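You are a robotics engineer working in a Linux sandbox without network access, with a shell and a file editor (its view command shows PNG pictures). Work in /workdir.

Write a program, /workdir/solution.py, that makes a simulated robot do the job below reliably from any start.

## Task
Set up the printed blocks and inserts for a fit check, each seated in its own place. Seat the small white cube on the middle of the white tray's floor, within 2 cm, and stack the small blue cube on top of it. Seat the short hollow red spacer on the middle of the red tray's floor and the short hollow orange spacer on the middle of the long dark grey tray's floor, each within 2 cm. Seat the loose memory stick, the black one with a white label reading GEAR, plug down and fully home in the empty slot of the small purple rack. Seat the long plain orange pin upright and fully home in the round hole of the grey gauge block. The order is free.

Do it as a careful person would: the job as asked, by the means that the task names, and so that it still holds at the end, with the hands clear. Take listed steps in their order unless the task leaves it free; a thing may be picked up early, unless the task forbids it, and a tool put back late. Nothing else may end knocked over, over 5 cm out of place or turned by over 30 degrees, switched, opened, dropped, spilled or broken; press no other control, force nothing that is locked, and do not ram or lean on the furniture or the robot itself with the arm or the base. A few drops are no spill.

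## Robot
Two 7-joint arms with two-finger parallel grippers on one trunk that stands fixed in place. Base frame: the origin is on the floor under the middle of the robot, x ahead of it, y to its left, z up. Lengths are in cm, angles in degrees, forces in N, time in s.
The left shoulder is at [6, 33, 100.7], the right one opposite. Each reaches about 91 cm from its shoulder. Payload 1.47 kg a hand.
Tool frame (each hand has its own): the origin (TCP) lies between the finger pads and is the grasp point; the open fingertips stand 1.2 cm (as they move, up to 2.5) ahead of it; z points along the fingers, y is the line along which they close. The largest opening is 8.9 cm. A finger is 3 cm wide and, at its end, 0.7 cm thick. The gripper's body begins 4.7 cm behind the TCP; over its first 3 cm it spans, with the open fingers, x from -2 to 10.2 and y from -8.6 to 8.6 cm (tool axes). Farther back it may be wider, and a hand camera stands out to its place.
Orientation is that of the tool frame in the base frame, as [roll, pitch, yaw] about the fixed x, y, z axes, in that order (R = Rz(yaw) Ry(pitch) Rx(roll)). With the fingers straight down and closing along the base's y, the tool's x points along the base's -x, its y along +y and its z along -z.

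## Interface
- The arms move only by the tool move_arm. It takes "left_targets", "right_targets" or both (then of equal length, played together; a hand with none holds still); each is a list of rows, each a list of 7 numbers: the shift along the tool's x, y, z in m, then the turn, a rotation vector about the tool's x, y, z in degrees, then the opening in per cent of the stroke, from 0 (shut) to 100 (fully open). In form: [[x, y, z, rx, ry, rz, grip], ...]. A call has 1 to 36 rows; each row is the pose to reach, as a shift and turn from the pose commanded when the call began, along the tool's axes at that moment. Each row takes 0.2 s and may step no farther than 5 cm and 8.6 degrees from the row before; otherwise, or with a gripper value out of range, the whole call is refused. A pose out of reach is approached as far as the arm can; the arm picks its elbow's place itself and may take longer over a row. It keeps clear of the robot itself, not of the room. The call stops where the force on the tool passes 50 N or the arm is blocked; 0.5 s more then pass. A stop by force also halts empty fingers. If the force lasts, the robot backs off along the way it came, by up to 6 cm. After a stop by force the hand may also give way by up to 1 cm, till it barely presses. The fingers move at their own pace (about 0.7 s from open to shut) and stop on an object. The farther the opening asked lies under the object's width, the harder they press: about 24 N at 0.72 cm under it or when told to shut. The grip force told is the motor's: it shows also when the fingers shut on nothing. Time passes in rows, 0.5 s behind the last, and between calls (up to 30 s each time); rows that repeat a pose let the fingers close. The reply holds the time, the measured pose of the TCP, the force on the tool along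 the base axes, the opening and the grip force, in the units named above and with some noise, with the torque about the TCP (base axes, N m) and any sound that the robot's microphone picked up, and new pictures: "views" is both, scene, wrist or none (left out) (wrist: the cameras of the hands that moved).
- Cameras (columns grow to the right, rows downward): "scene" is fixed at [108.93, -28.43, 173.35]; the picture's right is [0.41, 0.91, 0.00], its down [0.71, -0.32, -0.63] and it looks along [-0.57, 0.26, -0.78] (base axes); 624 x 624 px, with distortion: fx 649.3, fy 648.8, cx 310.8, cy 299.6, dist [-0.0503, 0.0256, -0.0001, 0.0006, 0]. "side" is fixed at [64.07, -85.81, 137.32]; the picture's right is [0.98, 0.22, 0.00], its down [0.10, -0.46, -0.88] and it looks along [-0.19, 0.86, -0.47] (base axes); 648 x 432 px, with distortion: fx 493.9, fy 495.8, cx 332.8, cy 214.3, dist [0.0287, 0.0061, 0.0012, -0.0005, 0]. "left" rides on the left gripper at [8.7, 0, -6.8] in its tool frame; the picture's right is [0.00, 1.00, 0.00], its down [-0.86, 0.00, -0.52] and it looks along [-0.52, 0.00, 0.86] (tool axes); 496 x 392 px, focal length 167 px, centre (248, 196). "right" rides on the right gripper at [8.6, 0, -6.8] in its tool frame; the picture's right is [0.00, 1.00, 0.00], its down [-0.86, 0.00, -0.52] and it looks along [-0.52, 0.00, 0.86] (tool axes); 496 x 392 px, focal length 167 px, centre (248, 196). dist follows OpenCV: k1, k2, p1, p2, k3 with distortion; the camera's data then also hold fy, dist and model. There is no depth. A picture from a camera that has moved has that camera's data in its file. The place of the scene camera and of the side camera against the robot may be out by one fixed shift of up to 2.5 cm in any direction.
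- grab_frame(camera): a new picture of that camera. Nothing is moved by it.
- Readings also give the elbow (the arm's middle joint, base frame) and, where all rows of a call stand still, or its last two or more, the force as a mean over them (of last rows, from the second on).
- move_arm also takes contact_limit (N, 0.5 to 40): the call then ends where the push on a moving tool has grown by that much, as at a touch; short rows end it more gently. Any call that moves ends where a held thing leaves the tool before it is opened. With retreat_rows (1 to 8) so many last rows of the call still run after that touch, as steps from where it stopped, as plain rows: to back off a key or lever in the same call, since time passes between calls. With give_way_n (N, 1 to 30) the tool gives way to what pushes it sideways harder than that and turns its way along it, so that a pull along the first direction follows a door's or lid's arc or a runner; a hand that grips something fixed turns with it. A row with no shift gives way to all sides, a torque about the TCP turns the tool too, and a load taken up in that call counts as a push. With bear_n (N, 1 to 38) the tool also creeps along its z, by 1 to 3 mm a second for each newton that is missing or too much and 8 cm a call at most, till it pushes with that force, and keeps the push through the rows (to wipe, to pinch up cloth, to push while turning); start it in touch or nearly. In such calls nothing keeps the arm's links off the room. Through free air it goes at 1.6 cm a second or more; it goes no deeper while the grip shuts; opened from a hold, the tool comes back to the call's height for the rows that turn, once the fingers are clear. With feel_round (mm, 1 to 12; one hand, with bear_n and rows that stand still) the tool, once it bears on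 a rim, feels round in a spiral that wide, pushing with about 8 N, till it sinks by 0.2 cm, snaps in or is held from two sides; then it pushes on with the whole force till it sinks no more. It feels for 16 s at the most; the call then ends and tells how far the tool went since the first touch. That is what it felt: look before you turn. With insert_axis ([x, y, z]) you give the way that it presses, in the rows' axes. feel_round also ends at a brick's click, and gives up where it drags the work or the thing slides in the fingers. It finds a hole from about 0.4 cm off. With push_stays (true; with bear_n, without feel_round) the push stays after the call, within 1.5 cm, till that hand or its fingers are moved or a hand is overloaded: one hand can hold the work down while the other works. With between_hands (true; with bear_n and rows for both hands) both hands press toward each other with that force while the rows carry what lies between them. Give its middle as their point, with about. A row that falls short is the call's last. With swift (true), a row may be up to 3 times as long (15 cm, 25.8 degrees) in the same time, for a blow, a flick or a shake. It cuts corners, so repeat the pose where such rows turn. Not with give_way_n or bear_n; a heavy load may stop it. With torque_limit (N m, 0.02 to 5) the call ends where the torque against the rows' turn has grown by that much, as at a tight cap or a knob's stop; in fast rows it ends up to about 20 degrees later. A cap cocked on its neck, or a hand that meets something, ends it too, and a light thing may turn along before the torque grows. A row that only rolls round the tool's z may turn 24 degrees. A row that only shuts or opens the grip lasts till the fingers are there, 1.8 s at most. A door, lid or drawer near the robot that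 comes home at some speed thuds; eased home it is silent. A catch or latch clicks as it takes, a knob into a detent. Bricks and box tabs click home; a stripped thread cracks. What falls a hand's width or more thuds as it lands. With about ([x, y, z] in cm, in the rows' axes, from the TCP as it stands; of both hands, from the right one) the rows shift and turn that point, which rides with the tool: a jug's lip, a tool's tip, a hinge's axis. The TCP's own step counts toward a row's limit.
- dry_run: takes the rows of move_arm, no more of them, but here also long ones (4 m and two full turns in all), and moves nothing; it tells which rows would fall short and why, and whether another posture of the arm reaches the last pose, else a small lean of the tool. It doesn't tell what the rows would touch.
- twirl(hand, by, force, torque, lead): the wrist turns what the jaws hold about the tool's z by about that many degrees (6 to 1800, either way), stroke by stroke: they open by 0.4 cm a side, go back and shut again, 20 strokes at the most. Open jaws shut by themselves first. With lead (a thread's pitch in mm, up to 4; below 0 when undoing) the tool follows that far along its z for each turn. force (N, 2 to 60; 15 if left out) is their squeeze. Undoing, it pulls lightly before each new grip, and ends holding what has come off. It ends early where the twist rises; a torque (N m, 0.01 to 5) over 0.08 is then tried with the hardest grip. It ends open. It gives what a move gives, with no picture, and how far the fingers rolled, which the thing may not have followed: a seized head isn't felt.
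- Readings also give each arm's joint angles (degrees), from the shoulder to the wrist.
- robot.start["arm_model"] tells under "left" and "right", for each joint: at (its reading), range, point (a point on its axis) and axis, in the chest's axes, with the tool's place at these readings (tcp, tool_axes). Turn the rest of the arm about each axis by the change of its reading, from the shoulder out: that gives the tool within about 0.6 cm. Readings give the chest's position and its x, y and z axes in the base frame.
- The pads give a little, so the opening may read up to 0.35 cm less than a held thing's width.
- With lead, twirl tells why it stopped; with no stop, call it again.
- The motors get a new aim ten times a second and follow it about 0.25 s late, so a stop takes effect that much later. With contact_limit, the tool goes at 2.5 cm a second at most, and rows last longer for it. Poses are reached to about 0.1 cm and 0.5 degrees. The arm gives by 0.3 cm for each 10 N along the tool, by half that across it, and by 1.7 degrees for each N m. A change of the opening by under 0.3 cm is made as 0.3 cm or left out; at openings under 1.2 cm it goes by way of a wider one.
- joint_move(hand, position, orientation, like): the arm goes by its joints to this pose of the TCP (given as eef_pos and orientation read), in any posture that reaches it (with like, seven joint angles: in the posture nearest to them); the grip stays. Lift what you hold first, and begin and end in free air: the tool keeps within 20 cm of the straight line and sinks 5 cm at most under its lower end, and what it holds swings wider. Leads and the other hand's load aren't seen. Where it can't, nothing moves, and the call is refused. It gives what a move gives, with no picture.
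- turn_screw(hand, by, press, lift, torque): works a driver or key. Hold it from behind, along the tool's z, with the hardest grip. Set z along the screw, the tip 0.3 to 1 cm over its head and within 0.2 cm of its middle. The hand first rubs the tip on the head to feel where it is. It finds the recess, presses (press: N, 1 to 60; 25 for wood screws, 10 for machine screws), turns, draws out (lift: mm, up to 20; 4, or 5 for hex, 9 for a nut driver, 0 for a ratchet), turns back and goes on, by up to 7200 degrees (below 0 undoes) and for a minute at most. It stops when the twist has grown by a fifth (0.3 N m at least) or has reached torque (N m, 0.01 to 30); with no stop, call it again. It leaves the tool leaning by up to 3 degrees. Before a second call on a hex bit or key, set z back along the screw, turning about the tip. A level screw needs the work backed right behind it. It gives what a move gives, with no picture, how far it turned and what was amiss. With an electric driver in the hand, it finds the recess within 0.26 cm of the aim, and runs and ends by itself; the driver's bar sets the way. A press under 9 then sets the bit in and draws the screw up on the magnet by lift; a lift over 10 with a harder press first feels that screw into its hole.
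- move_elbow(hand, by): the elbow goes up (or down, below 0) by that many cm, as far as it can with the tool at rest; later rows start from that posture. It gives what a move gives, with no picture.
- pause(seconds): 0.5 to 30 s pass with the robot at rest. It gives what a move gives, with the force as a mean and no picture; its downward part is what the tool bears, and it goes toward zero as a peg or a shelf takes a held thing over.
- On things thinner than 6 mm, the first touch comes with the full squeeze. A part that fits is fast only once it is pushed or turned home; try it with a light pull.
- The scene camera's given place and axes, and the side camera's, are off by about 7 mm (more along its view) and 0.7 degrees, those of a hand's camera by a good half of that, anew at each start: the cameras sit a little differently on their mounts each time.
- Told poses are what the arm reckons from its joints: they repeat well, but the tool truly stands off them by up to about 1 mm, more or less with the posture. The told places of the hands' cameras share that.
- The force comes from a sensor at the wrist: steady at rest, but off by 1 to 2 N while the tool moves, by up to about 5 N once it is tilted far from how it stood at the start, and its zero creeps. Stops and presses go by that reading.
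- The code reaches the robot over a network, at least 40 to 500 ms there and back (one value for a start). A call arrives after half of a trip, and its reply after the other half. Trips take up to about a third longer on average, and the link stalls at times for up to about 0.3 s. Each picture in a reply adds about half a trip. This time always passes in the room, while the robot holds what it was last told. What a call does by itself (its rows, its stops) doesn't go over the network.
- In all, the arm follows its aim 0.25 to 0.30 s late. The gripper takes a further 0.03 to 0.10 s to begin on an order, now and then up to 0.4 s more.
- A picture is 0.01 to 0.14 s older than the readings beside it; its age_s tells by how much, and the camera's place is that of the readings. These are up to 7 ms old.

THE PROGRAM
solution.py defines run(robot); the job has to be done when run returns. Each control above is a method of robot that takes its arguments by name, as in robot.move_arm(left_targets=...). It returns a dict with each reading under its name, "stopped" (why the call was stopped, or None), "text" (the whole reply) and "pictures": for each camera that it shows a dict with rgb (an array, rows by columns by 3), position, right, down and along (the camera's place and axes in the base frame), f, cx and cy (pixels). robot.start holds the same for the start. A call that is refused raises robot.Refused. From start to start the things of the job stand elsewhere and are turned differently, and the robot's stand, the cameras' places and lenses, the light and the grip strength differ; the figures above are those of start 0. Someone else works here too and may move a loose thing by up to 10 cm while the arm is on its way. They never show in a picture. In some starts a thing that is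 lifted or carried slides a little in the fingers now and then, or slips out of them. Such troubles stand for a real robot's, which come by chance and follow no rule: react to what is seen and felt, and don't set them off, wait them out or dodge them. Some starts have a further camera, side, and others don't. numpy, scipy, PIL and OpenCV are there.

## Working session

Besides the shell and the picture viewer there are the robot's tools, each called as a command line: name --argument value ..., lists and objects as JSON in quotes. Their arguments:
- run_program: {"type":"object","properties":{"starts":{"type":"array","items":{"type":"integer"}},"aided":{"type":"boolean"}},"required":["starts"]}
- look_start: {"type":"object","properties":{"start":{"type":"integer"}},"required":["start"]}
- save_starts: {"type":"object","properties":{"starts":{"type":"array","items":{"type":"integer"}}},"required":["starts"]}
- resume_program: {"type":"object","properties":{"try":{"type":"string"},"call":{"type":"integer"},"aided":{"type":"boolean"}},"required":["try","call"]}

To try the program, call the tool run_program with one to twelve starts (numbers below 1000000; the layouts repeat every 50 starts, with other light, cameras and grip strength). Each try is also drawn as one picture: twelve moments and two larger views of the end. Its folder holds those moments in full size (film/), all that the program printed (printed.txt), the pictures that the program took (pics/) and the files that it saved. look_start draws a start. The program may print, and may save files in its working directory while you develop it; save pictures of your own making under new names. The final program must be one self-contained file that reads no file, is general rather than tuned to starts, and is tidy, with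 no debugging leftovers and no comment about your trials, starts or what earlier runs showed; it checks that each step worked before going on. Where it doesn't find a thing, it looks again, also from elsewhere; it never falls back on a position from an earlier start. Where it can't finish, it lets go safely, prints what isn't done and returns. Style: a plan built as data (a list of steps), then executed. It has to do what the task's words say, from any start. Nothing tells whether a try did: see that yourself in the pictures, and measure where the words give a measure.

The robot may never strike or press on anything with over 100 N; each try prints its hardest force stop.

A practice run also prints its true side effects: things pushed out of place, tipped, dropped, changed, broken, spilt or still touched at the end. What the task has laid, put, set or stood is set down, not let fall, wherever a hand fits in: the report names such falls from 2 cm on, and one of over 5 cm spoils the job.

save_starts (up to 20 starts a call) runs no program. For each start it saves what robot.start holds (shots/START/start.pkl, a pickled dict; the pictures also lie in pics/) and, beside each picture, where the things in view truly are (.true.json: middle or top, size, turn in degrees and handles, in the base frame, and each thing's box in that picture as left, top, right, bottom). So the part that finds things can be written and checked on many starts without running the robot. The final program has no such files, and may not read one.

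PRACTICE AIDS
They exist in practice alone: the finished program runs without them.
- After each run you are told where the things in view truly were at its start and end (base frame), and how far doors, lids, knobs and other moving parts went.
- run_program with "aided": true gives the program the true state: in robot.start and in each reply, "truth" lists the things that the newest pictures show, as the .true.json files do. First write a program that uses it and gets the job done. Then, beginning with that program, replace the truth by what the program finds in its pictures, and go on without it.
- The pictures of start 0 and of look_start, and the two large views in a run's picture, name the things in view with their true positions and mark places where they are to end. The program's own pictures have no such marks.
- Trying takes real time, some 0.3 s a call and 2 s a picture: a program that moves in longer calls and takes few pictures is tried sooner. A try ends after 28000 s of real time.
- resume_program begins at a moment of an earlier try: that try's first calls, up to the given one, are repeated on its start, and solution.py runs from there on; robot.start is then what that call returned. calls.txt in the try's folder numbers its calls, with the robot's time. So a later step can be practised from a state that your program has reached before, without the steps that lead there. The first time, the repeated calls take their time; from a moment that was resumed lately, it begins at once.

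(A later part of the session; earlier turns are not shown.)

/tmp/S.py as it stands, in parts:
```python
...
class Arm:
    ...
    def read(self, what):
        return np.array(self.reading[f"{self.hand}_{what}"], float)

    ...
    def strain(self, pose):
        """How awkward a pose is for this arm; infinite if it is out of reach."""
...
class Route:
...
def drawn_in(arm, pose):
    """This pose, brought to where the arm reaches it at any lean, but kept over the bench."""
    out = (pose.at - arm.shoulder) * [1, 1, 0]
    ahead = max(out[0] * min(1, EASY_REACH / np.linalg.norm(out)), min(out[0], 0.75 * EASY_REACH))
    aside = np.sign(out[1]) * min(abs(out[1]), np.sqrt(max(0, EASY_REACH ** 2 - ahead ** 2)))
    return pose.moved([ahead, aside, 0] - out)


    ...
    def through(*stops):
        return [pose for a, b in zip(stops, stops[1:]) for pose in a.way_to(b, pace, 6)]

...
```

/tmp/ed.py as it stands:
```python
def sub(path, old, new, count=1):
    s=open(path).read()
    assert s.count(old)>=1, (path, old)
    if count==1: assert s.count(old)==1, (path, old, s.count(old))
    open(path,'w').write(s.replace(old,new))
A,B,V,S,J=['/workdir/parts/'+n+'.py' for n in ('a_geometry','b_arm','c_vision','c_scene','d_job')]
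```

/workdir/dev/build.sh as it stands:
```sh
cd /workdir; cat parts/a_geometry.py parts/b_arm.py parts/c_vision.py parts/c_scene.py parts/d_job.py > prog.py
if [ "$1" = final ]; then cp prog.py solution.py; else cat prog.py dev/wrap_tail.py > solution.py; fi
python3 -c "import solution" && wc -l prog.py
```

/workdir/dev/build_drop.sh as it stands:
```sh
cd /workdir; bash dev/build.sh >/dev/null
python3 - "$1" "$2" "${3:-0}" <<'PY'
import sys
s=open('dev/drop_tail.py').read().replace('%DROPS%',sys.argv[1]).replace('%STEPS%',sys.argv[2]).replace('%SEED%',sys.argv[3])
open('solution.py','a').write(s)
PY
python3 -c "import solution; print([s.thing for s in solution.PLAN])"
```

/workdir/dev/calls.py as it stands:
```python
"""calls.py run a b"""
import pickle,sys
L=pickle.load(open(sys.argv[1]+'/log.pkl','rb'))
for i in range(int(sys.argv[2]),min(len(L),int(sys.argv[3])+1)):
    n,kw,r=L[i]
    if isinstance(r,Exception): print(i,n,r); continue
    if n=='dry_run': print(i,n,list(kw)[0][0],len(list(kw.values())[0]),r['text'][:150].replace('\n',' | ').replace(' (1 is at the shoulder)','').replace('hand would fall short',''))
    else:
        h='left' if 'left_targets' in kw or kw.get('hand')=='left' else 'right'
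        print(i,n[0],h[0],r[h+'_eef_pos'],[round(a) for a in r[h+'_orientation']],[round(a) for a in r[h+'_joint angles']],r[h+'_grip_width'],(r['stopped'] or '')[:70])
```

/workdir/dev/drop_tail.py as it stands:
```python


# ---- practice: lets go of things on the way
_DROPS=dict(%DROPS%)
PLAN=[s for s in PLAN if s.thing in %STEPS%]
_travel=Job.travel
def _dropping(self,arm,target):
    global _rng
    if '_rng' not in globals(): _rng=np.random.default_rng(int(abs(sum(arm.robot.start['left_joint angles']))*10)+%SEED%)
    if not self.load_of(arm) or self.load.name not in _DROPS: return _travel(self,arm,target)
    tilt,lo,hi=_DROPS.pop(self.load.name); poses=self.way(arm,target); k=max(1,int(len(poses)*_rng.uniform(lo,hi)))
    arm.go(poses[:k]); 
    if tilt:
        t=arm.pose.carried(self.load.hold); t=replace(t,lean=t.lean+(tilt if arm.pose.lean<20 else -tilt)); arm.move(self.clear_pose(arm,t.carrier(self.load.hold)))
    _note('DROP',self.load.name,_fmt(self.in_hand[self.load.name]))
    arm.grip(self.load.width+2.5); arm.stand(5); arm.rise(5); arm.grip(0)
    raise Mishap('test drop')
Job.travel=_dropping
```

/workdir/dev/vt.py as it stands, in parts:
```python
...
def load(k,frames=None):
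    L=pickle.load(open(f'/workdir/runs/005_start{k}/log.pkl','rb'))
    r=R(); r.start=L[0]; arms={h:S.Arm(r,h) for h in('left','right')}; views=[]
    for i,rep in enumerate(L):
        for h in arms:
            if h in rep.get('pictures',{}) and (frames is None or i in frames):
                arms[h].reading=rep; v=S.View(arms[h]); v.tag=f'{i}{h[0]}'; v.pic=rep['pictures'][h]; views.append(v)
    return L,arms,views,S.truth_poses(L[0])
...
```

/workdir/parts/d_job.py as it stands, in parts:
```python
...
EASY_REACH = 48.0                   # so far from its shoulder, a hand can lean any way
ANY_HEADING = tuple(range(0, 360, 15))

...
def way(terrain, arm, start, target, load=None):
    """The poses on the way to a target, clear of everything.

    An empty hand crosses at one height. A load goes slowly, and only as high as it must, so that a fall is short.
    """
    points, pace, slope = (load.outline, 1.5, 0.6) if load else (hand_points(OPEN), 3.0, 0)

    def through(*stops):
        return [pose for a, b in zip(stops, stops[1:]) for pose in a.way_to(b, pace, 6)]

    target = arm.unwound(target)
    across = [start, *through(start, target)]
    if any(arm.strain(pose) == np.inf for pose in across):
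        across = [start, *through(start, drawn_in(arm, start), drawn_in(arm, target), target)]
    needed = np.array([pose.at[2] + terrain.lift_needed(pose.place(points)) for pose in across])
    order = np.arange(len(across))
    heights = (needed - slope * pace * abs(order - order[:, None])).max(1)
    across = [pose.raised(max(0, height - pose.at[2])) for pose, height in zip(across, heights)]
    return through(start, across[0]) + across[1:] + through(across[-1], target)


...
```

```bash
cd /workdir && python3 - <<'EOF'
exec(open('/tmp/ed.py').read())
sub(J,'''    across = [start, *through(start, target)]
    if any(arm.strain(pose) == np.inf for pose in across):
        across = [start, *through(start, drawn_in(arm, start), drawn_in(arm, target), target)]
''','''    turning = [replace(pose, lean=0) for pose in (start, target) if abs(target.heading - start.heading) > WIDE_TURN]
    across = [start, *through(start, *turning, target)]
    if any(arm.strain(pose) == np.inf for pose in across):
        across = [start, *through(start, *(drawn_in(arm, pose) for pose in (start, *turning, target)), target)]
''')
sub(J,'''ANY_HEADING = tuple''','''WIDE_TURN = 120                     # a wider turn is made with the fingers down, where the wrist cannot flip over
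ANY_HEADING = tuple''')
EOF
bash dev/build_drop.sh "{}" "('stick',)"
```

```text
['stick']
```

run_program --starts '[110,112,109,118,119,103]' --aided true

```text
start 110: the program ran to its end; ended at 113 s after 45 calls; force stops 0; side effects: none; picture: runs/016_start110/film.png
truly, at the start (base frame, cm): printed test cube middle [41.2, -3.9, 91.0], turned -17.0 degrees; finished parts tray top [62.7, 0.2, 90.3], turned 92.0 degrees; printed test cube middle [46.2, -7.4, 91.0], turned 43.0 degrees; printed spacer middle [59.1, -45.4, 91.0], turned 175.0 degrees; scrap tray top [67.4, -28.4, 90.3], turned -161.0 degrees; printed spacer middle [40.5, -24.3, 91.0], turned 67.0 degrees; small prints tray top [50.2, 29.7, 90.3], turned -171.0 degrees; memory stick middle [49.1, 7.0, 93.9], turned -90.0 degrees; left rack slot top [50.0, -13.3, 90.4], turned -90.0 degrees; printed test pin middle [48.7, -2.8, 93.0], turned -55.0 degrees; gauge bore top [50.0, 8.0, 90.5], turned -90.0 degrees; bore gauge middle [50.0, 8.0, 91.7], turned -90.0 degrees; small prints tray middle [50.2, 29.7, 91.2], turned -171.0 degrees; memory stick middle [50.0, -16.7, 93.0], turned -90.0 degrees; stick rack middle [50.0, -15.0, 90.7], turned -90.0 degrees; finished parts tray middle [62.7, 0.2, 91.5], turned 92.0 degrees
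truly, at the end (base frame, cm): printed test cube middle [41.2, -3.9, 91.0], turned -17.0 degrees; finished parts tray top [62.7, 0.2, 90.3], turned 92.0 degrees; printed test cube middle [46.2, -7.4, 91.0], turned 43.0 degrees; printed spacer middle [59.1, -45.4, 91.0], turned 175.0 degrees; scrap tray top [67.4, -28.4, 90.3], turned -161.0 degrees; printed spacer middle [40.5, -24.3, 91.0], turned 67.0 degrees; small prints tray top [50.2, 29.7, 90.3], turned -171.0 degrees; memory stick middle [50.1, -13.3, 93.0], turned -89.0 degrees; left rack slot top [50.0, -13.3, 90.4], turned -90.0 degrees; printed test pin middle [48.7, -2.8, 93.0], turned -55.0 degrees; gauge bore top [50.0, 8.0, 90.5], turned -90.0 degrees; small prints tray middle [50.2, 29.7, 91.2], turned -171.0 degrees
truly, parts that move: printer print button slides from 0 (shut) to 2 (open) mm: -0 at the start, -0 to -0 on the way, -0 at the end; printer heat button slides from 0 (shut) to 2 (open) mm: -0 at the start, -0 to -0 on the way, -0 at the end
Everything is seated.

start 112: the program ran to its end; ended at 245 s after 106 calls; force stops 0; side effects: none; picture: runs/016_start112/film.png
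truly, at the start (base frame, cm): printed test cube middle [42.5, 14.8, 91.0], turned 98.0 degrees; finished parts tray top [73.0, -3.5, 90.3], turned -90.0 degrees; printed test cube middle [61.9, -18.6, 91.0], turned 110.0 degrees; printed spacer middle [55.7, -31.8, 91.0], turned -15.0 degrees; scrap tray top [59.9, -43.4, 90.3], turned -83.0 degrees; printed spacer middle [49.3, -12.8, 91.0], turned 123.0 degrees; small prints tray top [54.8, 47.7, 90.3], turned -153.0 degrees; memory stick middle [54.1, 7.0, 93.9], turned -90.0 degrees; left rack slot top [55.0, -13.3, 90.4], turned -90.0 degrees; printed test pin middle [67.4, 12.2, 93.0], turned -46.0 degrees; gauge bore top [55.0, 8.0, 90.5], turned -90.0 degrees; memory stick middle [55.0, -16.7, 93.0], turned -90.0 degrees; bore gauge middle [55.0, 8.0, 91.7], turned -90.0 degrees; stick rack middle [55.0, -15.0, 90.7], turned -90.0 degrees; scrap tray middle [59.9, -43.4, 91.7], turned -83.0 degrees
truly, at the end (base frame, cm): printed test cube middle [42.5, 14.8, 91.0], turned 98.0 degrees; finished parts tray top [73.0, -3.5, 90.3], turned -90.0 degrees; printed test cube middle [61.9, -18.6, 91.0], turned 110.0 degrees; printed spacer middle [55.7, -31.8, 91.0], turned -15.0 degrees; scrap tray top [59.9, -43.4, 90.3], turned -83.0 degrees; printed spacer middle [49.3, -12.8, 91.0], turned 123.0 degrees; small prints tray top [54.8, 47.7, 90.3], turned -153.0 degrees; memory stick middle [55.0, -13.4, 93.0], turned 90.0 degrees; left rack slot top [55.0, -13.3, 90.4], turned -90.0 degrees; printed test pin middle [67.4, 12.2, 93.0], turned -46.0 degrees; gauge bore top [55.0, 8.0, 90.5], turned -90.0 degrees; small prints tray middle [54.8, 47.7, 91.2], turned -153.0 degrees; scrap tray middle [59.9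, -43.4, 91.7], turned -83.0 degrees
truly, parts that move: printer print button slides from 0 (shut) to 2 (open) mm: -0 at the start, -0 to -0 on the way, -0 at the end; printer stop button slides from 0 (shut) to 2 (open) mm: -0 at the start, -0 to -0 on the way, -0 at the end
stick: stopped in row 11 (right hand): the held thing left the tool; the commanded pose is now the measured one
Everything is seated.

start 109: the program ran to its end; ended at 109 s after 48 calls; force stops 0; side effects: none; picture: runs/016_start109/film.png
truly, at the start (base frame, cm): printed test cube middle [43.7, 3.5, 91.0], turned -97.0 degrees; finished parts tray top [66.9, -10.5, 90.3], turned -177.0 degrees; printed test cube middle [46.3, -10.8, 91.0], turned 176.0 degrees; printed spacer middle [47.9, -41.7, 91.0], turned -37.0 degrees; scrap tray top [64.5, -32.6, 90.3], turned -157.0 degrees; printed spacer middle [40.9, -25.7, 91.0], turned 156.0 degrees; small prints tray top [47.4, 34.2, 90.3], turned 73.0 degrees; memory stick middle [49.1, 2.0, 93.9], turned -90.0 degrees; left rack slot top [50.0, -18.3, 90.4], turned -90.0 degrees; printed test pin middle [63.3, 2.6, 93.0], turned -27.0 degrees; gauge bore top [50.0, 3.0, 90.5], turned -90.0 degrees; bore gauge middle [50.0, 3.0, 91.7], turned -90.0 degrees; memory stick middle [50.0, -21.7, 93.0], turned -90.0 degrees; stick rack middle [50.0, -20.0, 90.7], turned -90.0 degrees; small prints tray middle [47.4, 34.2, 91.2], turned 73.0 degrees; printer purge button middle [76.9, 16.5, 105.2], slid to -0.0 (shut 0.0, open 0.2)
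truly, at the end (base frame, cm): printed test cube middle [43.7, 3.5, 91.0], turned -97.0 degrees; finished parts tray top [66.9, -10.5, 90.3], turned -177.0 degrees; printed test cube middle [46.3, -10.8, 91.0], turned 176.0 degrees; printed spacer middle [47.9, -41.7, 91.0], turned -37.0 degrees; scrap tray top [64.5, -32.6, 90.3], turned -157.0 degrees; printed spacer middle [40.9, -25.7, 91.0], turned 156.0 degrees; small prints tray top [47.4, 34.2, 90.3], turned 73.0 degrees; memory stick middle [50.0, -18.4, 93.0], turned -90.0 degrees; left rack slot top [50.0, -18.3, 90.4], turned -90.0 degrees; printed test pin middle [63.3, 2.6, 93.0], turned -27.0 degrees; gauge bore top [50.0, 3.0, 90.5], turned -90.0 degrees; small prints tray middle [47.4, 34.2, 91.2], turned 73.0 degrees
truly, parts that move: printer purge button slides from 0 (shut) to 2 (open) mm: -0 at the start, -0 to -0 on the way, -0 at the end; printer print button slides from 0 (shut) to 2 (open) mm: -0 at the start, -0 to -0 on the way, -0 at the end; printer home button slides from 0 (shut) to 2 (open) mm: -0 at the start, -0 to -0 on the way, -0 at the end; printer stop button slides from 0 (shut) to 2 (open) mm: -0 at the start, -0 to -0 on the way, -0 at the end
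Everything is seated.

start 118: the program ran to its end; ended at 102 s after 45 calls; force stops 0; side effects: none; picture: runs/016_start118/film.png
truly, at the start (base frame, cm): printed test cube middle [33.6, 19.9, 91.0], turned 5.0 degrees; finished parts tray top [62.5, 5.8, 90.3], turned -93.0 degrees; printed test cube middle [49.8, -12.3, 91.0], turned 90.0 degrees; printed spacer middle [45.8, -44.1, 91.0], turned -5.0 degrees; scrap tray top [57.0, -23.8, 90.3], turned 177.0 degrees; printed spacer middle [36.6, 6.2, 91.0], turned 70.0 degrees; small prints tray top [51.6, 37.6, 90.3], turned -20.0 degrees; memory stick middle [44.1, 7.0, 93.9], turned -90.0 degrees; left rack slot top [45.0, -13.3, 90.4], turned -90.0 degrees; printed test pin middle [36.6, -5.6, 93.0], turned 151.0 degrees; gauge bore top [45.0, 8.0, 90.5], turned -90.0 degrees; bore gauge middle [45.0, 8.0, 91.7], turned -90.0 degrees; memory stick middle [45.0, -16.7, 93.0], turned -90.0 degrees; stick rack middle [45.0, -15.0, 90.7], turned -90.0 degrees; scrap tray middle [57.0, -23.8, 91.7], turned 177.0 degrees; printer purge button middle [71.9, 21.5, 105.2], slid to -0.0 (shut 0.0, open 0.2)
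truly, at the end (base frame, cm): printed test cube middle [33.6, 19.9, 91.0], turned 5.0 degrees; finished parts tray top [62.5, 5.8, 90.3], turned -93.0 degrees; printed test cube middle [49.8, -12.3, 91.0], turned 90.0 degrees; printed spacer middle [45.8, -44.1, 91.0], turned -5.0 degrees; scrap tray top [57.0, -23.8, 90.3], turned 177.0 degrees; printed spacer middle [36.6, 6.2, 91.0], turned 70.0 degrees; small prints tray top [51.6, 37.6, 90.3], turned -20.0 degrees; memory stick middle [45.1, -13.4, 93.0], turned -90.0 degrees; left rack slot top [45.0, -13.3, 90.4], turned -90.0 degrees; printed test pin middle [36.6, -5.6, 93.0], turned 151.0 degrees; gauge bore top [45.0, 8.0, 90.5], turned -90.0 degrees; small prints tray middle [51.6, 37.6, 91.2], turned -20.0 degrees
truly, parts that move: printer purge button slides from 0 (shut) to 2 (open) mm: -0 at the start, -0 to -0 on the way, -0 at the end; printer print button slides from 0 (shut) to 2 (open) mm: -0 at the start, -0 to -0 on the way, -0 at the end; printer heat button slides from 0 (shut) to 2 (open) mm: -0 at the start, -0 to -0 on the way, -0 at the end; printer home button slides from 0 (shut) to 2 (open) mm: -0 at the start, -0 to -0 on the way, -0 at the end; printer stop button slides from 0 (shut) to 2 (open) mm: -0 at the start, -0 to -0 on the way, -0 at the end
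Everything is seated.

start 119: the program ran to its end; ended at 843 s after 273 calls; force stops 0; side effects: none; picture: runs/016_start119/film.png
truly, at the start (base frame, cm): printed test cube middle [41.2, 13.5, 91.0], turned 110.0 degrees; finished parts tray top [73.0, -0.6, 90.3], turned 82.0 degrees; printed test cube middle [46.4, 7.8, 91.0], turned 86.0 degrees; printed spacer middle [60.9, -40.7, 91.0], turned 170.0 degrees; scrap tray top [73.3, -27.3, 90.3], turned 139.0 degrees; printed spacer middle [42.2, -16.7, 91.0], turned -40.0 degrees; small prints tray top [65.2, 42.3, 90.3], turned -56.0 degrees; memory stick middle [54.1, 7.0, 93.9], turned -90.0 degrees; left rack slot top [55.0, -13.3, 90.4], turned -90.0 degrees; printed test pin middle [54.8, -4.3, 93.0], turned 134.0 degrees; gauge bore top [55.0, 8.0, 90.5], turned -90.0 degrees; memory stick middle [55.0, -16.7, 93.0], turned -90.0 degrees; stick rack middle [55.0, -15.0, 90.7], turned -90.0 degrees; bore gauge middle [55.0, 8.0, 91.7], turned -90.0 degrees
truly, at the end (base frame, cm): printed test cube middle [41.2, 13.5, 91.0], turned 110.0 degrees; finished parts tray top [73.0, -0.6, 90.3], turned 82.0 degrees; printed test cube middle [46.4, 7.8, 91.0], turned 86.0 degrees; printed spacer middle [60.9, -40.7, 91.0], turned 170.0 degrees; scrap tray top [73.3, -27.3, 90.3], turned 139.0 degrees; printed spacer middle [42.2, -16.7, 91.0], turned -40.0 degrees; small prints tray top [65.2, 42.3, 90.3], turned -56.0 degrees; memory stick middle [54.5, -13.2, 93.0], turned 90.0 degrees; left rack slot top [55.0, -13.2, 90.4], turned -90.0 degrees; printed test pin middle [54.8, -4.3, 93.0], turned 134.0 degrees; gauge bore top [55.0, 8.0, 90.5], turned -90.0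 degrees
truly, parts that move: printer print button slides from 0 (shut) to 2 (open) mm: -0 at the start, -0 to -0 on the way, -0 at the end; printer stop button slides from 0 (shut) to 2 (open) mm: -0 at the start, -0 to -0 on the way, -0 at the end; printer heat button slides from 0 (shut) to 2 (open) mm: -0 at the start, -0 to -0 on the way, -0 at the end; printer home button slides from 0 (shut) to 2 (open) mm: -0 at the start, -0 to -0 on the way, -0 at the end; printer unload button slides from 0 (shut) to 2 (open) mm: -0 at the start, -0 to -0 on the way, -0 at the end; dryer start button slides from 0 (shut) to 2 (open) mm: -0 at the start, -0 to -0 on the way, -0 at the end; printer power switch turns from -12 (shut) to 12 (open) degrees: 12 at the start, 12 to 12 on the way, 12 at the end; printer purge button slides from 0 (shut) to 2 (open) mm: -0 at the start, -0 to -0 on the way, -0 at the end
stick: the stick is nowhere to be seen
stick: the stick is nowhere to be seen
Not done: stick.

start 103: the program ran to its end; ended at 129 s after 55 calls; force stops 0; side effects: none; picture: runs/016_start103/film.png
truly, at the start (base frame, cm): printed test cube middle [43.9, 22.3, 91.0], turned 53.0 degrees; finished parts tray top [73.0, -3.5, 90.3], turned -90.0 degrees; printed test cube middle [56.5, -4.6, 91.0], turned 71.0 degrees; printed spacer middle [49.8, -33.3, 91.0], turned -71.0 degrees; scrap tray top [75.0, -28.5, 90.3], turned -99.0 degrees; printed spacer middle [43.6, 6.3, 91.0], turned 87.0 degrees; small prints tray top [48.3, 45.5, 90.3], turned 105.0 degrees; memory stick middle [54.1, 7.0, 93.9], turned -90.0 degrees; left rack slot top [55.0, -13.3, 90.4], turned -90.0 degrees; printed test pin middle [67.9, 20.5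, 93.0], turned -158.0 degrees; gauge bore top [55.0, 8.0, 90.5], turned -90.0 degrees; memory stick middle [55.0, -16.7, 93.0], turned -90.0 degrees; stick rack middle [55.0, -15.0, 90.7], turned -90.0 degrees; bore gauge middle [55.0, 8.0, 91.7], turned -90.0 degrees; small prints tray middle [48.3, 45.5, 91.2], turned 105.0 degrees
truly, at the end (base frame, cm): printed test cube middle [43.9, 22.3, 91.0], turned 53.0 degrees; finished parts tray top [73.0, -3.5, 90.3], turned -90.0 degrees; printed test cube middle [56.5, -4.6, 91.0], turned 71.0 degrees; printed spacer middle [49.8, -33.3, 91.0], turned -71.0 degrees; scrap tray top [75.0, -28.5, 90.3], turned -99.0 degrees; printed spacer middle [43.6, 6.3, 91.0], turned 87.0 degrees; small prints tray top [48.3, 45.5, 90.3], turned 105.0 degrees; memory stick middle [55.0, -13.4, 93.0], turned 90.0 degrees; left rack slot top [55.0, -13.3, 90.4], turned -90.0 degrees; printed test pin middle [67.9, 20.5, 93.0], turned -158.0 degrees; gauge bore top [55.0, 8.0, 90.5], turned -90.0 degrees; small prints tray middle [48.3, 45.5, 91.2], turned 105.0 degrees
truly, parts that move: printer home button slides from 0 (shut) to 2 (open) mm: -0 at the start, -0 to -0 on the way, -0 at the end; printer power switch turns from -12 (shut) to 12 (open) degrees: 12 at the start, 12 to 12 on the way, 12 at the end; printer stop button slides from 0 (shut) to 2 (open) mm: -0 at the start, -0 to -0 on the way, -0 at the end
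Everything is seated.
```

```bash
cd /workdir && head -16 runs/016_start119/trace.txt | cut -c1-150; python3 dev/calls.py runs/016_start119 26 46; cat runs/016_start112/trace.txt | cut -c1-140 | head -40
```

```text
13 discover bench 90.08 white tray:0.80 red tray:0.86 dark tray:0.75 gauge:0.61 rack:0.67
20 discover bench 90.02 pin:0.77 stick:0.64 white cube:0.62 blue cube:0.61 red spacer:0.83 orange spacer:0.78
29 check stick 0.82/0.82 (54.17 7.02 93.97 h0 l90) n=7
32 lower right -0.35
35 take stick right (51.89 7.01 96.52 h0 l50) hold (-0.49 0.00 -3.39 h0 l40) play 1.1
39 check rack 0.49/0.28 (55.07 -15.01 90.63 h0 l0) n=7
41 bring (55.06 -13.31 92.93 h180 l0) hand (52.51 -13.31 95.21 h180 l-40) bench 89.93
43 lower right 1.04
46 lower right 1.04
49 lower right 0.03
50 lower right 0.02
54 check stick 0.45/0.60 (54.83 -13.19 92.91 h180 l0) n=1
58 check stick 0.19/0.32 None n=0
58 check rack 0.62/0.62 (55.07 -15.00 90.60 h0 l0) n=8
72 discover bench 89.92 white tray:0.76 red tray:0.79 dark tray:0.79 gauge:0.79 rack:0.57
79 discover bench 89.91 pin:0.79 stick:0.36 white cube:0.66 blue cube:0.63 red spacer:0.83 orange spacer:0.76
26 dry_run r 27 every row is in reach
27 m r [51.95, 7.05, 103.42] [180, -50, 0] [-56, -32, 95, 117, -12, 24, 60] 8.88 
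28 m r [51.95, 7.05, 103.42] [180, -50, 0] [-56, -32, 95, 117, -12, 24, 60] 8.88 
29 dry_run r 17 every row is in reach
30 m r [51.88, 6.95, 103.45] [-180, -50, 0] [-56, -31, 95, 117, -12, 24, 60] 3.96 
31 m r [51.91, 7.02, 96.17] [-180, -50, 0] [-62, -38, 103, 122, -9, 15, 63] 3.96 stopped in row 32 (right hand): the force on the tool changed by as mu
32 m r [51.9, 7.03, 96.32] [-180, -50, 0] [-62, -38, 103, 122, -9, 15, 64] 3.96 
33 m r [51.9, 7.02, 96.32] [-180, -50, 0] [-62, -38, 103, 122, -9, 15, 64] 1.79 
34 m r [51.87, 7.04, 97.67] [-180, -50, 0] [-61, -37, 101, 121, -9, 17, 63] 1.79 
35 dry_run r 14 every row is in reach
36 m r [52.36, -10.05, 101.16] [-180, 0, 151] [-121, -9, 144, 100, 6, 72, -129] 1.79 
37 m r [52.49, -13.27, 101.82] [180, 40, 180] [-127, 16, 154, 136, -52, 30, -114] 1.79 
38 m r [52.51, -13.27, 101.82] [180, 40, 180] [-126, 16, 154, 136, -52, 30, -114] 1.79 
39 dry_run r 8 every row is in reach
40 m r [52.49, -13.41, 98.23] [180, 40, -180] [-127, 13, 152, 139, -58, 25, -109] 1.79 
41 m r [52.51, -13.22, 98.23] [180, 40, 180] [-127, 12, 152, 139, -58, 25, -108] 1.79 
42 m r [52.5, -13.3, 96.25] [-180, 40, -180] [-123, 10, 148, 139, -63, 23, -103] 1.79 stopped in row 16 (right hand): the force on the tool changed by as mu
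43 m r [52.52, -13.36, 97.64] [180, 40, 180] [-122, 12, 147, 139, -60, 25, -106] 1.79 
44 m r [52.75, -13.35, 97.59] [180, 40, -180] [-121, 12, 146, 139, -60, 24, -107] 1.79 
45 m r [52.65, -13.25, 96.25] [-180, 40, -180] [-121, 10, 146, 139, -63, 23, -103] 1.79 stopped in row 14 (right hand): the force on the tool changed by as mu
46 m r [52.61, -13.24, 97.61] [180, 40, 180] [-120, 12, 146, 139, -60, 25, -106] 1.79 
13 discover bench 89.86 white tray:0.86 red tray:0.78 dark tray:0.79 gauge:0.66 rack:0.67
20 discover bench 89.92 pin:0.75 stick:0.65 white cube:0.67 blue cube:0.66 red spacer:0.78 orange spacer:0.73
33 check stick 0.80/0.80 (54.09 7.05 93.80 h0 l90) n=7
36 lower right -0.23
39 take stick right (51.81 7.04 96.36 h0 l50) hold (-0.49 0.00 -3.39 h0 l40) play 1.1
42 MISHAP bring stopped in row 11 (right hand): the held thing left the tool; the commanded pose is now the measured one
50 check rack 0.42/0.42 (54.98 -14.95 90.60 h0 l0) n=7
56 find stick 0.65 (55.89 -13.35 91.70 h181 l90) n=2
56 route stick none
58 route stick none
59 relay stick (46.40 -0.60 90.30 h-30 l90)
62 check stick 0.65/0.57 (55.87 -13.34 91.74 h181 l90) n=3
66 lower right None
69 take stick right (55.87 -13.34 93.72 h-89 l0) hold (0.00 0.00 -1.98 h-90 l90) play 1.1
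74 bring (46.40 -0.60 90.30 h-30 l90) hand (46.40 -0.60 92.28 h60 l0) bench 89.94
75 lower right 0.27
79 check stick 0.77/0.77 (46.41 -0.59 90.30 h-29 l90) n=1
83 check stick 0.84/0.84 (46.45 -0.56 90.36 h-29 l90) n=2
86 lower left -0.21
89 take stick left (44.46 0.56 92.91 h-29 l50) hold (-0.49 0.00 -3.39 h0 l40) play 1.1
93 hold_seen stick (-0.49 0.00 -3.39 h0 l40) -> (-0.16 0.00 -3.69 h0 l40)
93 check rack 0.58/0.52 (54.96 -14.94 90.72 h0 l0) n=8
95 bring (54.96 -13.24 93.02 h180 l0) hand (52.47 -13.25 95.74 h-180 l-40) bench 90.02
97 lower left -0.08
98 lower left 0.0
102 check stick 0.67/0.61 (54.99 -13.29 93.02 h189 l0) n=1
106 check stick 0.56/0.49 (54.96 -13.38 93.03 h177 l0) n=2
106 check rack 0.50/0.50 (54.97 -14.94 90.74 h0 l0) n=9
107 cpu 26
```

```bash
cd /workdir && python3 - <<'EOF'
import pickle,numpy as np,cv2
L=pickle.load(open('runs/016_start119/log.pkl','rb'))
for i in range(42,58):
    n,kw,r=L[i]
    if n=='move_arm':
        h='right'; print(i,r[h+'_eef_pos'],r[h+'_orientation'],r[h+'_ft_force'],r[h+'_torque'],r[h+'_grip_width'],bool(r['pictures']),(r['stopped'] or '')[:50])
ims=[]
for i in (38,54,57):
    r=L[i][2]
    if not r.get('pictures'): r=L[i-1][2]
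    for h,p in r['pictures'].items():
        ims.append(cv2.resize(p['rgb'][:,:,::-1],None,fx=1.3,fy=1.3,interpolation=cv2.INTER_CUBIC))
cv2.imwrite('g.png',np.hstack(ims))
EOF
```

```text
42 [52.5, -13.3, 96.25] [-179.6, 40.3, -179.8] [0.0, 1.0, 1.3] [-0.1, 0.07, -0.08] 1.79 False stopped in row 16 (right hand): the force on the t
43 [52.52, -13.36, 97.64] [179.8, 40.0, 179.7] [0.1, 0.5, 0.7] [-0.04, 0.12, -0.02] 1.79 False 
44 [52.75, -13.35, 97.59] [179.9, 40.0, -179.6] [0.2, 0.4, 0.5] [-0.03, 0.11, -0.02] 1.79 False 
45 [52.65, -13.25, 96.25] [-179.5, 40.3, -179.8] [-0.1, 0.9, 1.3] [-0.07, 0.06, -0.06] 1.79 False stopped in row 14 (right hand): the force on the t
46 [52.61, -13.24, 97.61] [179.8, 40.0, 179.8] [-0.3, 1.1, 0.2] [-0.13, 0.04, -0.1] 1.79 False 
47 [52.34, -13.36, 97.62] [179.9, 40.0, 179.9] [0.0, 0.6, 0.1] [-0.05, 0.06, -0.04] 1.79 False 
48 [52.33, -13.27, 95.24] [179.9, 40.0, -179.6] [-0.5, 0.8, 1.8] [-0.08, 0.04, -0.06] 1.79 False stopped in row 27 (right hand): the force on the t
49 [52.37, -13.23, 95.26] [-180.0, 40.2, -179.7] [-0.9, 0.4, 2.8] [-0.07, 0.08, -0.04] 1.79 False stopped in row 9 (right hand): the force on the to
50 [52.31, -13.29, 95.15] [-179.7, 39.8, -179.4] [0.1, 0.8, 0.6] [-0.09, 0.1, -0.07] 2.41 False 
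51 [52.25, -13.28, 102.22] [-179.8, 39.8, -179.5] [0.0, 0.7, 0.6] [-0.07, 0.09, -0.05] 2.41 False 
52 [52.24, -13.29, 102.19] [179.5, 39.9, -179.9] [-0.2, 0.9, 0.4] [-0.09, 0.06, -0.07] 8.88 False 
53 [52.24, -13.29, 102.18] [179.5, 39.9, -179.9] [-0.1, 0.8, 0.4] [-0.08, 0.06, -0.06] 8.88 True 
55 [46.01, -10.28, 102.67] [179.9, -5.8, 21.8] [0.3, -0.3, 0.3] [0.05, 0.06, 0.01] 8.88 False 
56 [45.94, -10.38, 102.68] [-180.0, -30.1, 22.2] [0.0, 0.6, 0.2] [-0.06, 0.05, -0.03] 8.88 False 
57 [45.97, -10.39, 102.69] [-180.0, -30.1, 22.2] [0.1, 0.7, 0.4] [-0.08, 0.07, -0.04] 8.88 True 
```

View /workdir/g.png

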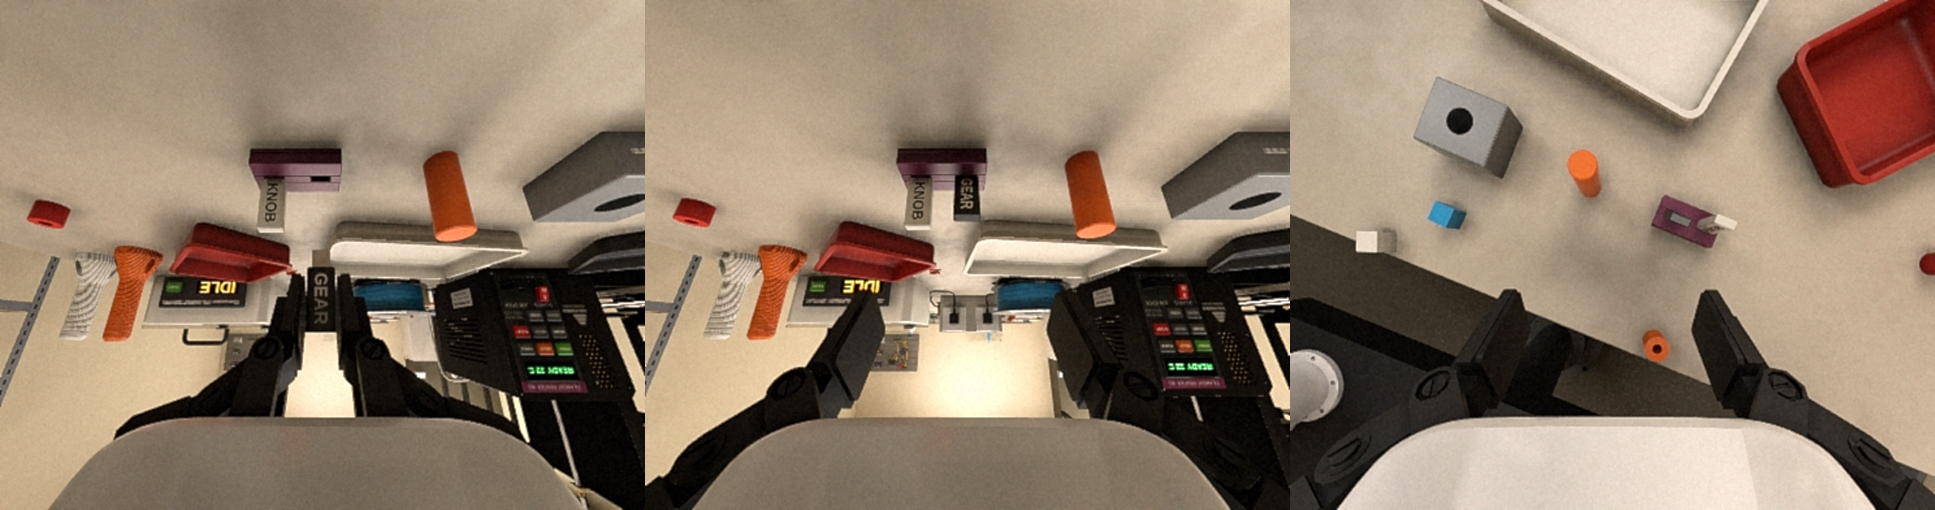

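```bash
cd /workdir && sed -n 46,54p runs/016_start119/calls.txt | cut -c1-160; cat > solution.py <<'EOF'
import numpy as np
def run(robot):
    def show(tag,r):
        t=[x for x in r.get('truth',[]) if 'stick' in str(x.get('name',x))[:40] and 'rack' not in str(x.get('name'))]
        print(tag,r['right_eef_pos'],r['right_ft_force'],r['right_grip_width'],[{k:v for k,v in x.items() if k in('middle','turn','tilt','up')} for x in t])
    def go(tag,rows,**k): show(tag,robot.move_arm(right_targets=rows,views='wrist',**k))
    g=100*0.3/8.88
    go('held',[[0,0,0,0,0,0,g]])
    o=100*2.4/8.88
    go('open',[[0,0,0,0,0,0,o]])
    go('wait',[[0,0,0,0,0,0,o]]*5)
    s,c=np.sin(np.radians(40)),np.cos(np.radians(40))
    for k in range(4): go('up',[[s*0.01,0,-c*0.01,0,0,0,o]])
    r=robot.move_arm(right_targets=[[0,0,0,0,0,0,o]],views='wrist'); print([x for x in r['truth'] if 'stick' in str(x)[:60]][:1])
EOF
```

```text
46 105.4 s move_arm
47 106.2 s move_arm
48 112.1 s move_arm
49 114.8 s move_arm
50 115.8 s move_arm
51 117.8 s move_arm
52 119.1 s move_arm
53 119.9 s move_arm
54 120.3 s dry_run
```

resume_program --try "016_start119" --call 49 --aided true

```text
start 119: the program ran to its end; ended at 122 s after 8 calls; force stops 0; side effects: none; picture: runs/017_start119/film.png
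truly, at the start (base frame, cm): printed test cube middle [41.2, 13.5, 91.0], turned 110.0 degrees; finished parts tray top [73.0, -0.6, 90.3], turned 82.0 degrees; printed test cube middle [46.4, 7.8, 91.0], turned 86.0 degrees; printed spacer middle [60.9, -40.7, 91.0], turned 170.0 degrees; scrap tray top [73.3, -27.3, 90.3], turned 139.0 degrees; printed spacer middle [42.2, -16.7, 91.0], turned -40.0 degrees; small prints tray top [65.2, 42.3, 90.3], turned -56.0 degrees; memory stick middle [54.1, 7.0, 93.9], turned -90.0 degrees; left rack slot top [55.0, -13.3, 90.4], turned -90.0 degrees; printed test pin middle [54.8, -4.3, 93.0], turned 134.0 degrees; gauge bore top [55.0, 8.0, 90.5], turned -90.0 degrees; memory stick middle [55.0, -16.7, 93.0], turned -90.0 degrees; stick rack middle [55.0, -15.0, 90.7], turned -90.0 degrees; bore gauge middle [55.0, 8.0, 91.7], turned -90.0 degrees
truly, at the end (base frame, cm): printed test cube middle [41.2, 13.5, 91.0], turned 110.0 degrees; finished parts tray top [73.0, -0.6, 90.3], turned 82.0 degrees; printed test cube middle [46.4, 7.8, 91.0], turned 86.0 degrees; printed spacer middle [60.9, -40.7, 91.0], turned 170.0 degrees; scrap tray top [73.3, -27.3, 90.3], turned 139.0 degrees; printed spacer middle [42.2, -16.7, 91.0], turned -40.0 degrees; small prints tray top [65.2, 42.3, 90.3], turned -56.0 degrees; memory stick middle [54.5, -13.3, 93.0], turned 90.0 degrees; left rack slot top [55.0, -13.3, 90.4], turned -90.0 degrees; printed test pin middle [54.8, -4.3, 93.0], turned 134.0 degrees; gauge bore top [55.0, 8.0, 90.5], turned -90.0 degrees; memory stick middle [55.0, -16.7, 93.0], turned -90.0 degrees; stick rack middle [55.0, -15.0, 90.7], turned -90.0 degrees; bore gauge middle [55.0, 8.0, 91.7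], turned -90.0 degrees; finished parts tray middle [73.0, -0.6, 91.5], turned 82.0 degrees; scrap tray middle [73.3, -27.3, 91.7], turned 139.0 degrees
truly, parts that move: printer print button slides from 0 (shut) to 2 (open) mm: -0 at the start, -0 to -0 on the way, -0 at the end; printer stop button slides from 0 (shut) to 2 (open) mm: -0 at the start, -0 to -0 on the way, -0 at the end
held [52.33, -13.32, 95.26] [-0.2, 1.6, 3.0] 1.79 [{'tilt': 3}, {'tilt': 0}]
open [52.3, -13.33, 95.12] [-0.4, 0.8, 0.7] 2.41 [{'tilt': 14}, {'tilt': 0}]
wait [52.3, -13.32, 95.14] [-0.3, 0.6, 0.9] 2.41 [{'tilt': 15}, {'tilt': 0}]
up [51.35, -13.29, 95.36] [0.2, 1.0, 0.8] 2.41 [{'tilt': 15}, {'tilt': 0}]
up [50.38, -13.28, 95.62] [-0.2, 0.6, 0.5] 2.41 [{'tilt': 15}, {'tilt': 0}]
up [49.39, -13.32, 95.77] [-0.1, 0.6, 0.7] 2.41 [{'tilt': 15}, {'tilt': 0}]
up [48.4, -13.3, 95.89] [0.2, 0.8, 0.9] 2.41 [{'tilt': 15}, {'tilt': 0}]
[{'name': 'memory stick', 'centre': [54.5, -13.3, 93.0], 'size': [1.8, 0.8, 5.2], 'yaw': 90.0, 'tilt': 15, 'foot_top_z': [90.4, 95.6]}]
```

```bash
cd /workdir && python3 - <<'EOF'
import pickle,glob,numpy as np
for d in sorted(glob.glob('runs/01[0-6]*')):
    try: L=pickle.load(open(d+'/log.pkl','rb'))
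    except Exception: continue
    out=[]
    for i,(n,kw,r) in enumerate(L):
        if isinstance(r,dict) and r.get('pictures') and r.get('truth'):
            for t in r['truth']:
                if t['name']=='memory stick' and t['centre'][2]>94.5: out.append('%d:held %d'%(i,t['tilt']))
                elif t['name']=='memory stick' and t.get('tilt',0) not in(0,90): out.append('%d:rest %d'%(i,t['tilt']))
    T=open(d+'/trace.txt').read().splitlines()
    k=[j for j,l in enumerate(T) if 'take stick' in l]
    print(d[5:],' '.join(out[:4]),'|',[l.split()[-1] for l in T[k[-1]:k[-1]+12] if ' lower ' in l][:6] if k else '')
EOF
```

```text
010_start100 113:held 1 | ['-0.05', '-0.05', 'None', '0.02']
010_start101 159:held 0 | ['0.05', 'None', 'None', '-0.04']
010_start102 111:held 3 125:rest 8 129:rest 8 137:rest 8 | ['1.04', '1.03', '0.04', '-0.01', 'None']
010_start57 131:held 0 | ['-0.02', '-0.01', 'None', '0.05']
010_start58 130:held 0 | ['-0.01', '0.0', 'None', '-0.0']
010_start59  | ['0.08', 'None', '0.03', '0.0']
010_start60 117:held 0 | ['0.1', '-0.03', 'None', '-0.03']
010_start61 143:held 0 213:held 0 | ['1.04', '1.02', '1.02', '1.02', '1.01', '1.0']
010_start62 109:held 0 | ['1.33', '0.35', 'None', 'None']
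010_start63 129:held 1 | ['0.13', '-0.02', 'None', '-0.04']
011_start57 117:held 0 | ['-0.02', '0.0', 'None', '2.9']
011_start59 165:held 0 | ['0.91', '0.93', '0.91', '0.92', '0.91', '0.91']
011_start60 149:held 2 | ['0.06', '0.0', 'None', '2.95']
011_start61 119:held 0 | ['1.07', '1.05', '1.06', '1.06', '1.05', '0.06']
012_start64  | 
012_start65 136:held 1 | ['0.92', '-0.08', '0.01', 'None']
012_start66 106:held 1 | ['0.0', 'None', 'None', '3.0']
012_start67 110:held 1 | ['0.06', 'None', 'None', '0.02']
012_start68 109:held 1 | ['-0.02', '-0.01', 'None', '-0.01']
012_start69 115:held 1 | ['-0.0', '-0.02', 'None', '0.01']
013_start105 105:held 1 | ['0.1', '-0.01', 'None']
013_start106  | ['None']
013_start107 118:held 0 | ['0.07', '0.01', 'None']
013_start64  | ['0.07', 'None', 'None']
014_start105 112:held 1 | ['0.11', '-0.01', 'None']
014_start106  | []
014_start107 121:held 1 | ['0.1', 'None', 'None']
014_start108 110:held 0 | ['0.03', '-0.01', 'None']
014_start109 137:held 1 | ['0.14', 'None', 'None']
015_start110 167:held 1 | ['1.08', '0.07', '0.0', 'None']
015_start111 115:held 1 | ['0.96', '0.92', '0.96', '0.94', '0.97', '0.91']
015_start112 113:held 0 | ['0.06', '-0.02', 'None']
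015_start113 119:held 0 | ['0.03', '-0.02', 'None', '2.85']
015_start114 118:held 1 | ['-0.06', '-0.01', 'None', '0.03']
015_start115 118:held 1 | ['0.0', '-0.01', 'None', '-0.05']
015_start116 138:held 0 | ['0.97', '-0.02', '-0.03', 'None']
015_start117 138:held 1 | ['0.01', '-0.02', 'None', '0.01']
016_start103 40:held 0 | ['-0.02', '0.03']
016_start109 35:held 0 | ['0.1', '0.01']
016_start110 32:held 1 | ['-0.01', '0.0']
016_start112 71:rest 89 92:held 1 | ['-0.08', '0.0']
016_start118 32:held 1 | ['0.13', '0.0']
016_start119 38:held 3 53:rest 15 57:rest 15 61:rest 15 | ['1.04', '1.04', '0.03', '0.02']
```

```bash
cd /workdir && cat > solution.py <<'EOF'
import numpy as np,pickle
def run(robot):
    def show(tag,r):
        t=[x for x in r.get('truth',[]) if x['name']=='memory stick' and x['centre'][1]>-15]
        print(tag,r['right_eef_pos'],r['right_orientation'],r['right_ft_force'],r['right_grip_width'],r['right_grasp_force'],[(x['centre'],x['tilt'],x['foot_top_z']) for x in t])
    def go(tag,rows,**k): show(tag,robot.move_arm(right_targets=rows,views='wrist',**k))
    g=100*0.3/8.88
    go('open',[[0,0,0,0,0,0,100*4/8.88]])
    go('held',[[0,0,0,0,0,0,g]])
    s,c=np.sin(np.radians(50)),np.cos(np.radians(50))
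    go('up',[[s*0.0065,0,-c*0.0065,0,0,0,g],[s*0.013,0,-c*0.013,0,0,0,g]])
    go('wait',[[0,0,0,0,0,0,g]]*10)
    go('up',[[s*0.015*k,0,-c*0.015*k,0,0,0,g] for k in (1,2,3)])
    go('wait',[[0,0,0,0,0,0,g]]*10)
EOF
python3 - <<'EOF'
import pickle,glob
for d in ['010_start102','016_start119','011_start60','016_start103','016_start109','015_start113','015_start116']:
    L=pickle.load(open('/workdir/runs/'+d+'/log.pkl','rb'))
    T=[l for l in open('/workdir/runs/'+d+'/trace.txt') if 'take stick' in l][-1]; i=int(T.split()[0]); h=T.split()[3]
    print(d,T.strip()[:90]); 
    for j in range(i-4,i):print('   ',L[j][2][h+'_eef_pos'],L[j][2][h+'_orientation'],L[j][2][h+'_grip_width'],L[j][2][h+'_grasp_force'],L[j][2][h+'_ft_force'])
EOF
```

```text
010_start102 109 take stick left (46.83 6.99 96.44 h0 l50) open 4.0
    [46.83, 6.97, 96.2] [179.9, -50.2, 0.2] 4.04 0.5 [-0.4, 0.5, 1.1]
    [46.84, 6.96, 96.4] [-179.8, -49.7, -0.1] 4.0 0.0 [-0.8, 0.2, 0.1]
    [46.84, 6.95, 96.41] [-179.8, -49.7, 0.0] 1.8 22.0 [-0.7, 0.2, 0.3]
    [46.8, 6.97, 97.86] [-179.8, -49.7, 0.0] 1.8 22.0 [-0.8, 0.3, -0.2]
016_start119 35 take stick right (51.89 7.01 96.52 h0 l50) hold (-0.49 0.00 -3.39 h0 l40) play 1.1
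    [51.91, 7.02, 96.17] [-179.9, -49.8, 0.3] 3.96 0.0 [-0.4, 0.8, 0.8]
    [51.9, 7.03, 96.32] [-180.0, -50.2, 0.0] 3.96 0.1 [-0.6, 1.2, 0.3]
    [51.9, 7.02, 96.32] [-180.0, -50.2, 0.0] 1.79 24.2 [-0.5, 1.1, 0.4]
    [51.87, 7.04, 97.67] [-180.0, -50.2, 0.0] 1.79 23.4 [-0.8, 0.8, 0.5]
011_start60 145 take stick left (46.88 7.02 96.48 h-0 l50) hold (-0.49 0.00 -3.39 h0 l40) play 1.1
    [46.87, 6.96, 96.21] [-179.9, -49.8, -0.1] 4.04 0.1 [0.0, -0.1, 0.1]
    [46.84, 7.15, 96.41] [-179.9, -49.8, -0.6] 4.04 0.1 [-0.1, -0.1, -0.2]
    [46.84, 7.13, 96.42] [-179.9, -49.8, -0.6] 1.8 27.5 [0.0, -0.2, 0.0]
    [46.85, 7.1, 97.91] [-180.0, -49.8, -0.6] 1.8 27.1 [-0.1, -0.1, -0.5]
016_start103 37 take stick right (51.91 6.96 96.38 h0 l50) hold (-0.49 0.00 -3.39 h0 l40) play 1.1
    [51.9, 6.92, 96.18] [-180.0, -49.9, -0.4] 4.0 0.1 [-1.7, 0.6, -2.2]
    [51.88, 6.91, 96.38] [-180.0, -49.9, 0.2] 4.0 0.1 [-2.0, 0.2, -2.9]
    [51.89, 6.95, 96.41] [-180.0, -49.9, 0.2] 1.79 27.9 [-2.3, -0.1, -2.5]
    [51.87, 6.96, 97.66] [-180.0, -49.9, 0.1] 1.79 27.2 [-1.9, 0.4, -2.9]
016_start109 33 take stick right (46.75 1.97 96.18 h0 l55) hold (-0.69 0.00 -3.30 h0 l35) play 1.1
    [46.71, 1.87, 96.06] [179.6, -55.0, 0.3] 3.95 0.0 [0.1, 0.1, 0.7]
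    [46.76, 1.99, 96.21] [179.5, -55.0, 0.4] 3.95 0.1 [-0.2, 0.1, 0.0]
    [46.75, 1.99, 96.21] [-179.7, -55.2, -0.3] 1.79 21.7 [-0.1, 0.1, 0.1]
    [46.78, 1.95, 97.49] [179.6, -54.9, 0.4] 1.79 21.5 [0.0, 0.2, -0.2]
015_start113 117 take stick right (51.87 11.96 96.36 h0 l50) hold (-0.49 0.00 -3.39 h0 l40) play 1.1
    [51.91, 11.96, 96.3] [-179.9, -50.0, -0.1] 3.95 0.0 [0.1, 0.2, 0.6]
    [51.92, 11.92, 96.51] [-180.0, -50.0, 0.4] 3.95 0.1 [0.4, -0.2, 0.0]
    [51.9, 11.95, 96.49] [-180.0, -50.0, 0.5] 1.78 27.4 [0.5, 0.0, 0.2]
    [51.86, 11.94, 97.76] [-180.0, -50.0, 0.5] 1.78 27.9 [0.2, 0.1, -0.4]
015_start116 136 take stick right (46.85 11.99 96.48 h0 l50) hold (-0.49 0.00 -3.39 h0 l40) play 1.1
    [46.76, 12.03, 96.2] [180.0, -50.1, 0.1] 4.04 0.0 [-1.0, 0.2, 0.1]
    [46.89, 11.96, 96.4] [-179.7, -49.6, 0.0] 4.04 0.1 [-0.9, -0.2, -0.8]
    [46.88, 11.97, 96.39] [-179.7, -49.6, 0.0] 1.8 28.0 [-0.8, -0.1, -0.6]
    [46.88, 11.96, 97.75] [-179.7, -49.6, -0.1] 1.8 27.4 [-1.3, -0.1, -0.8]
```

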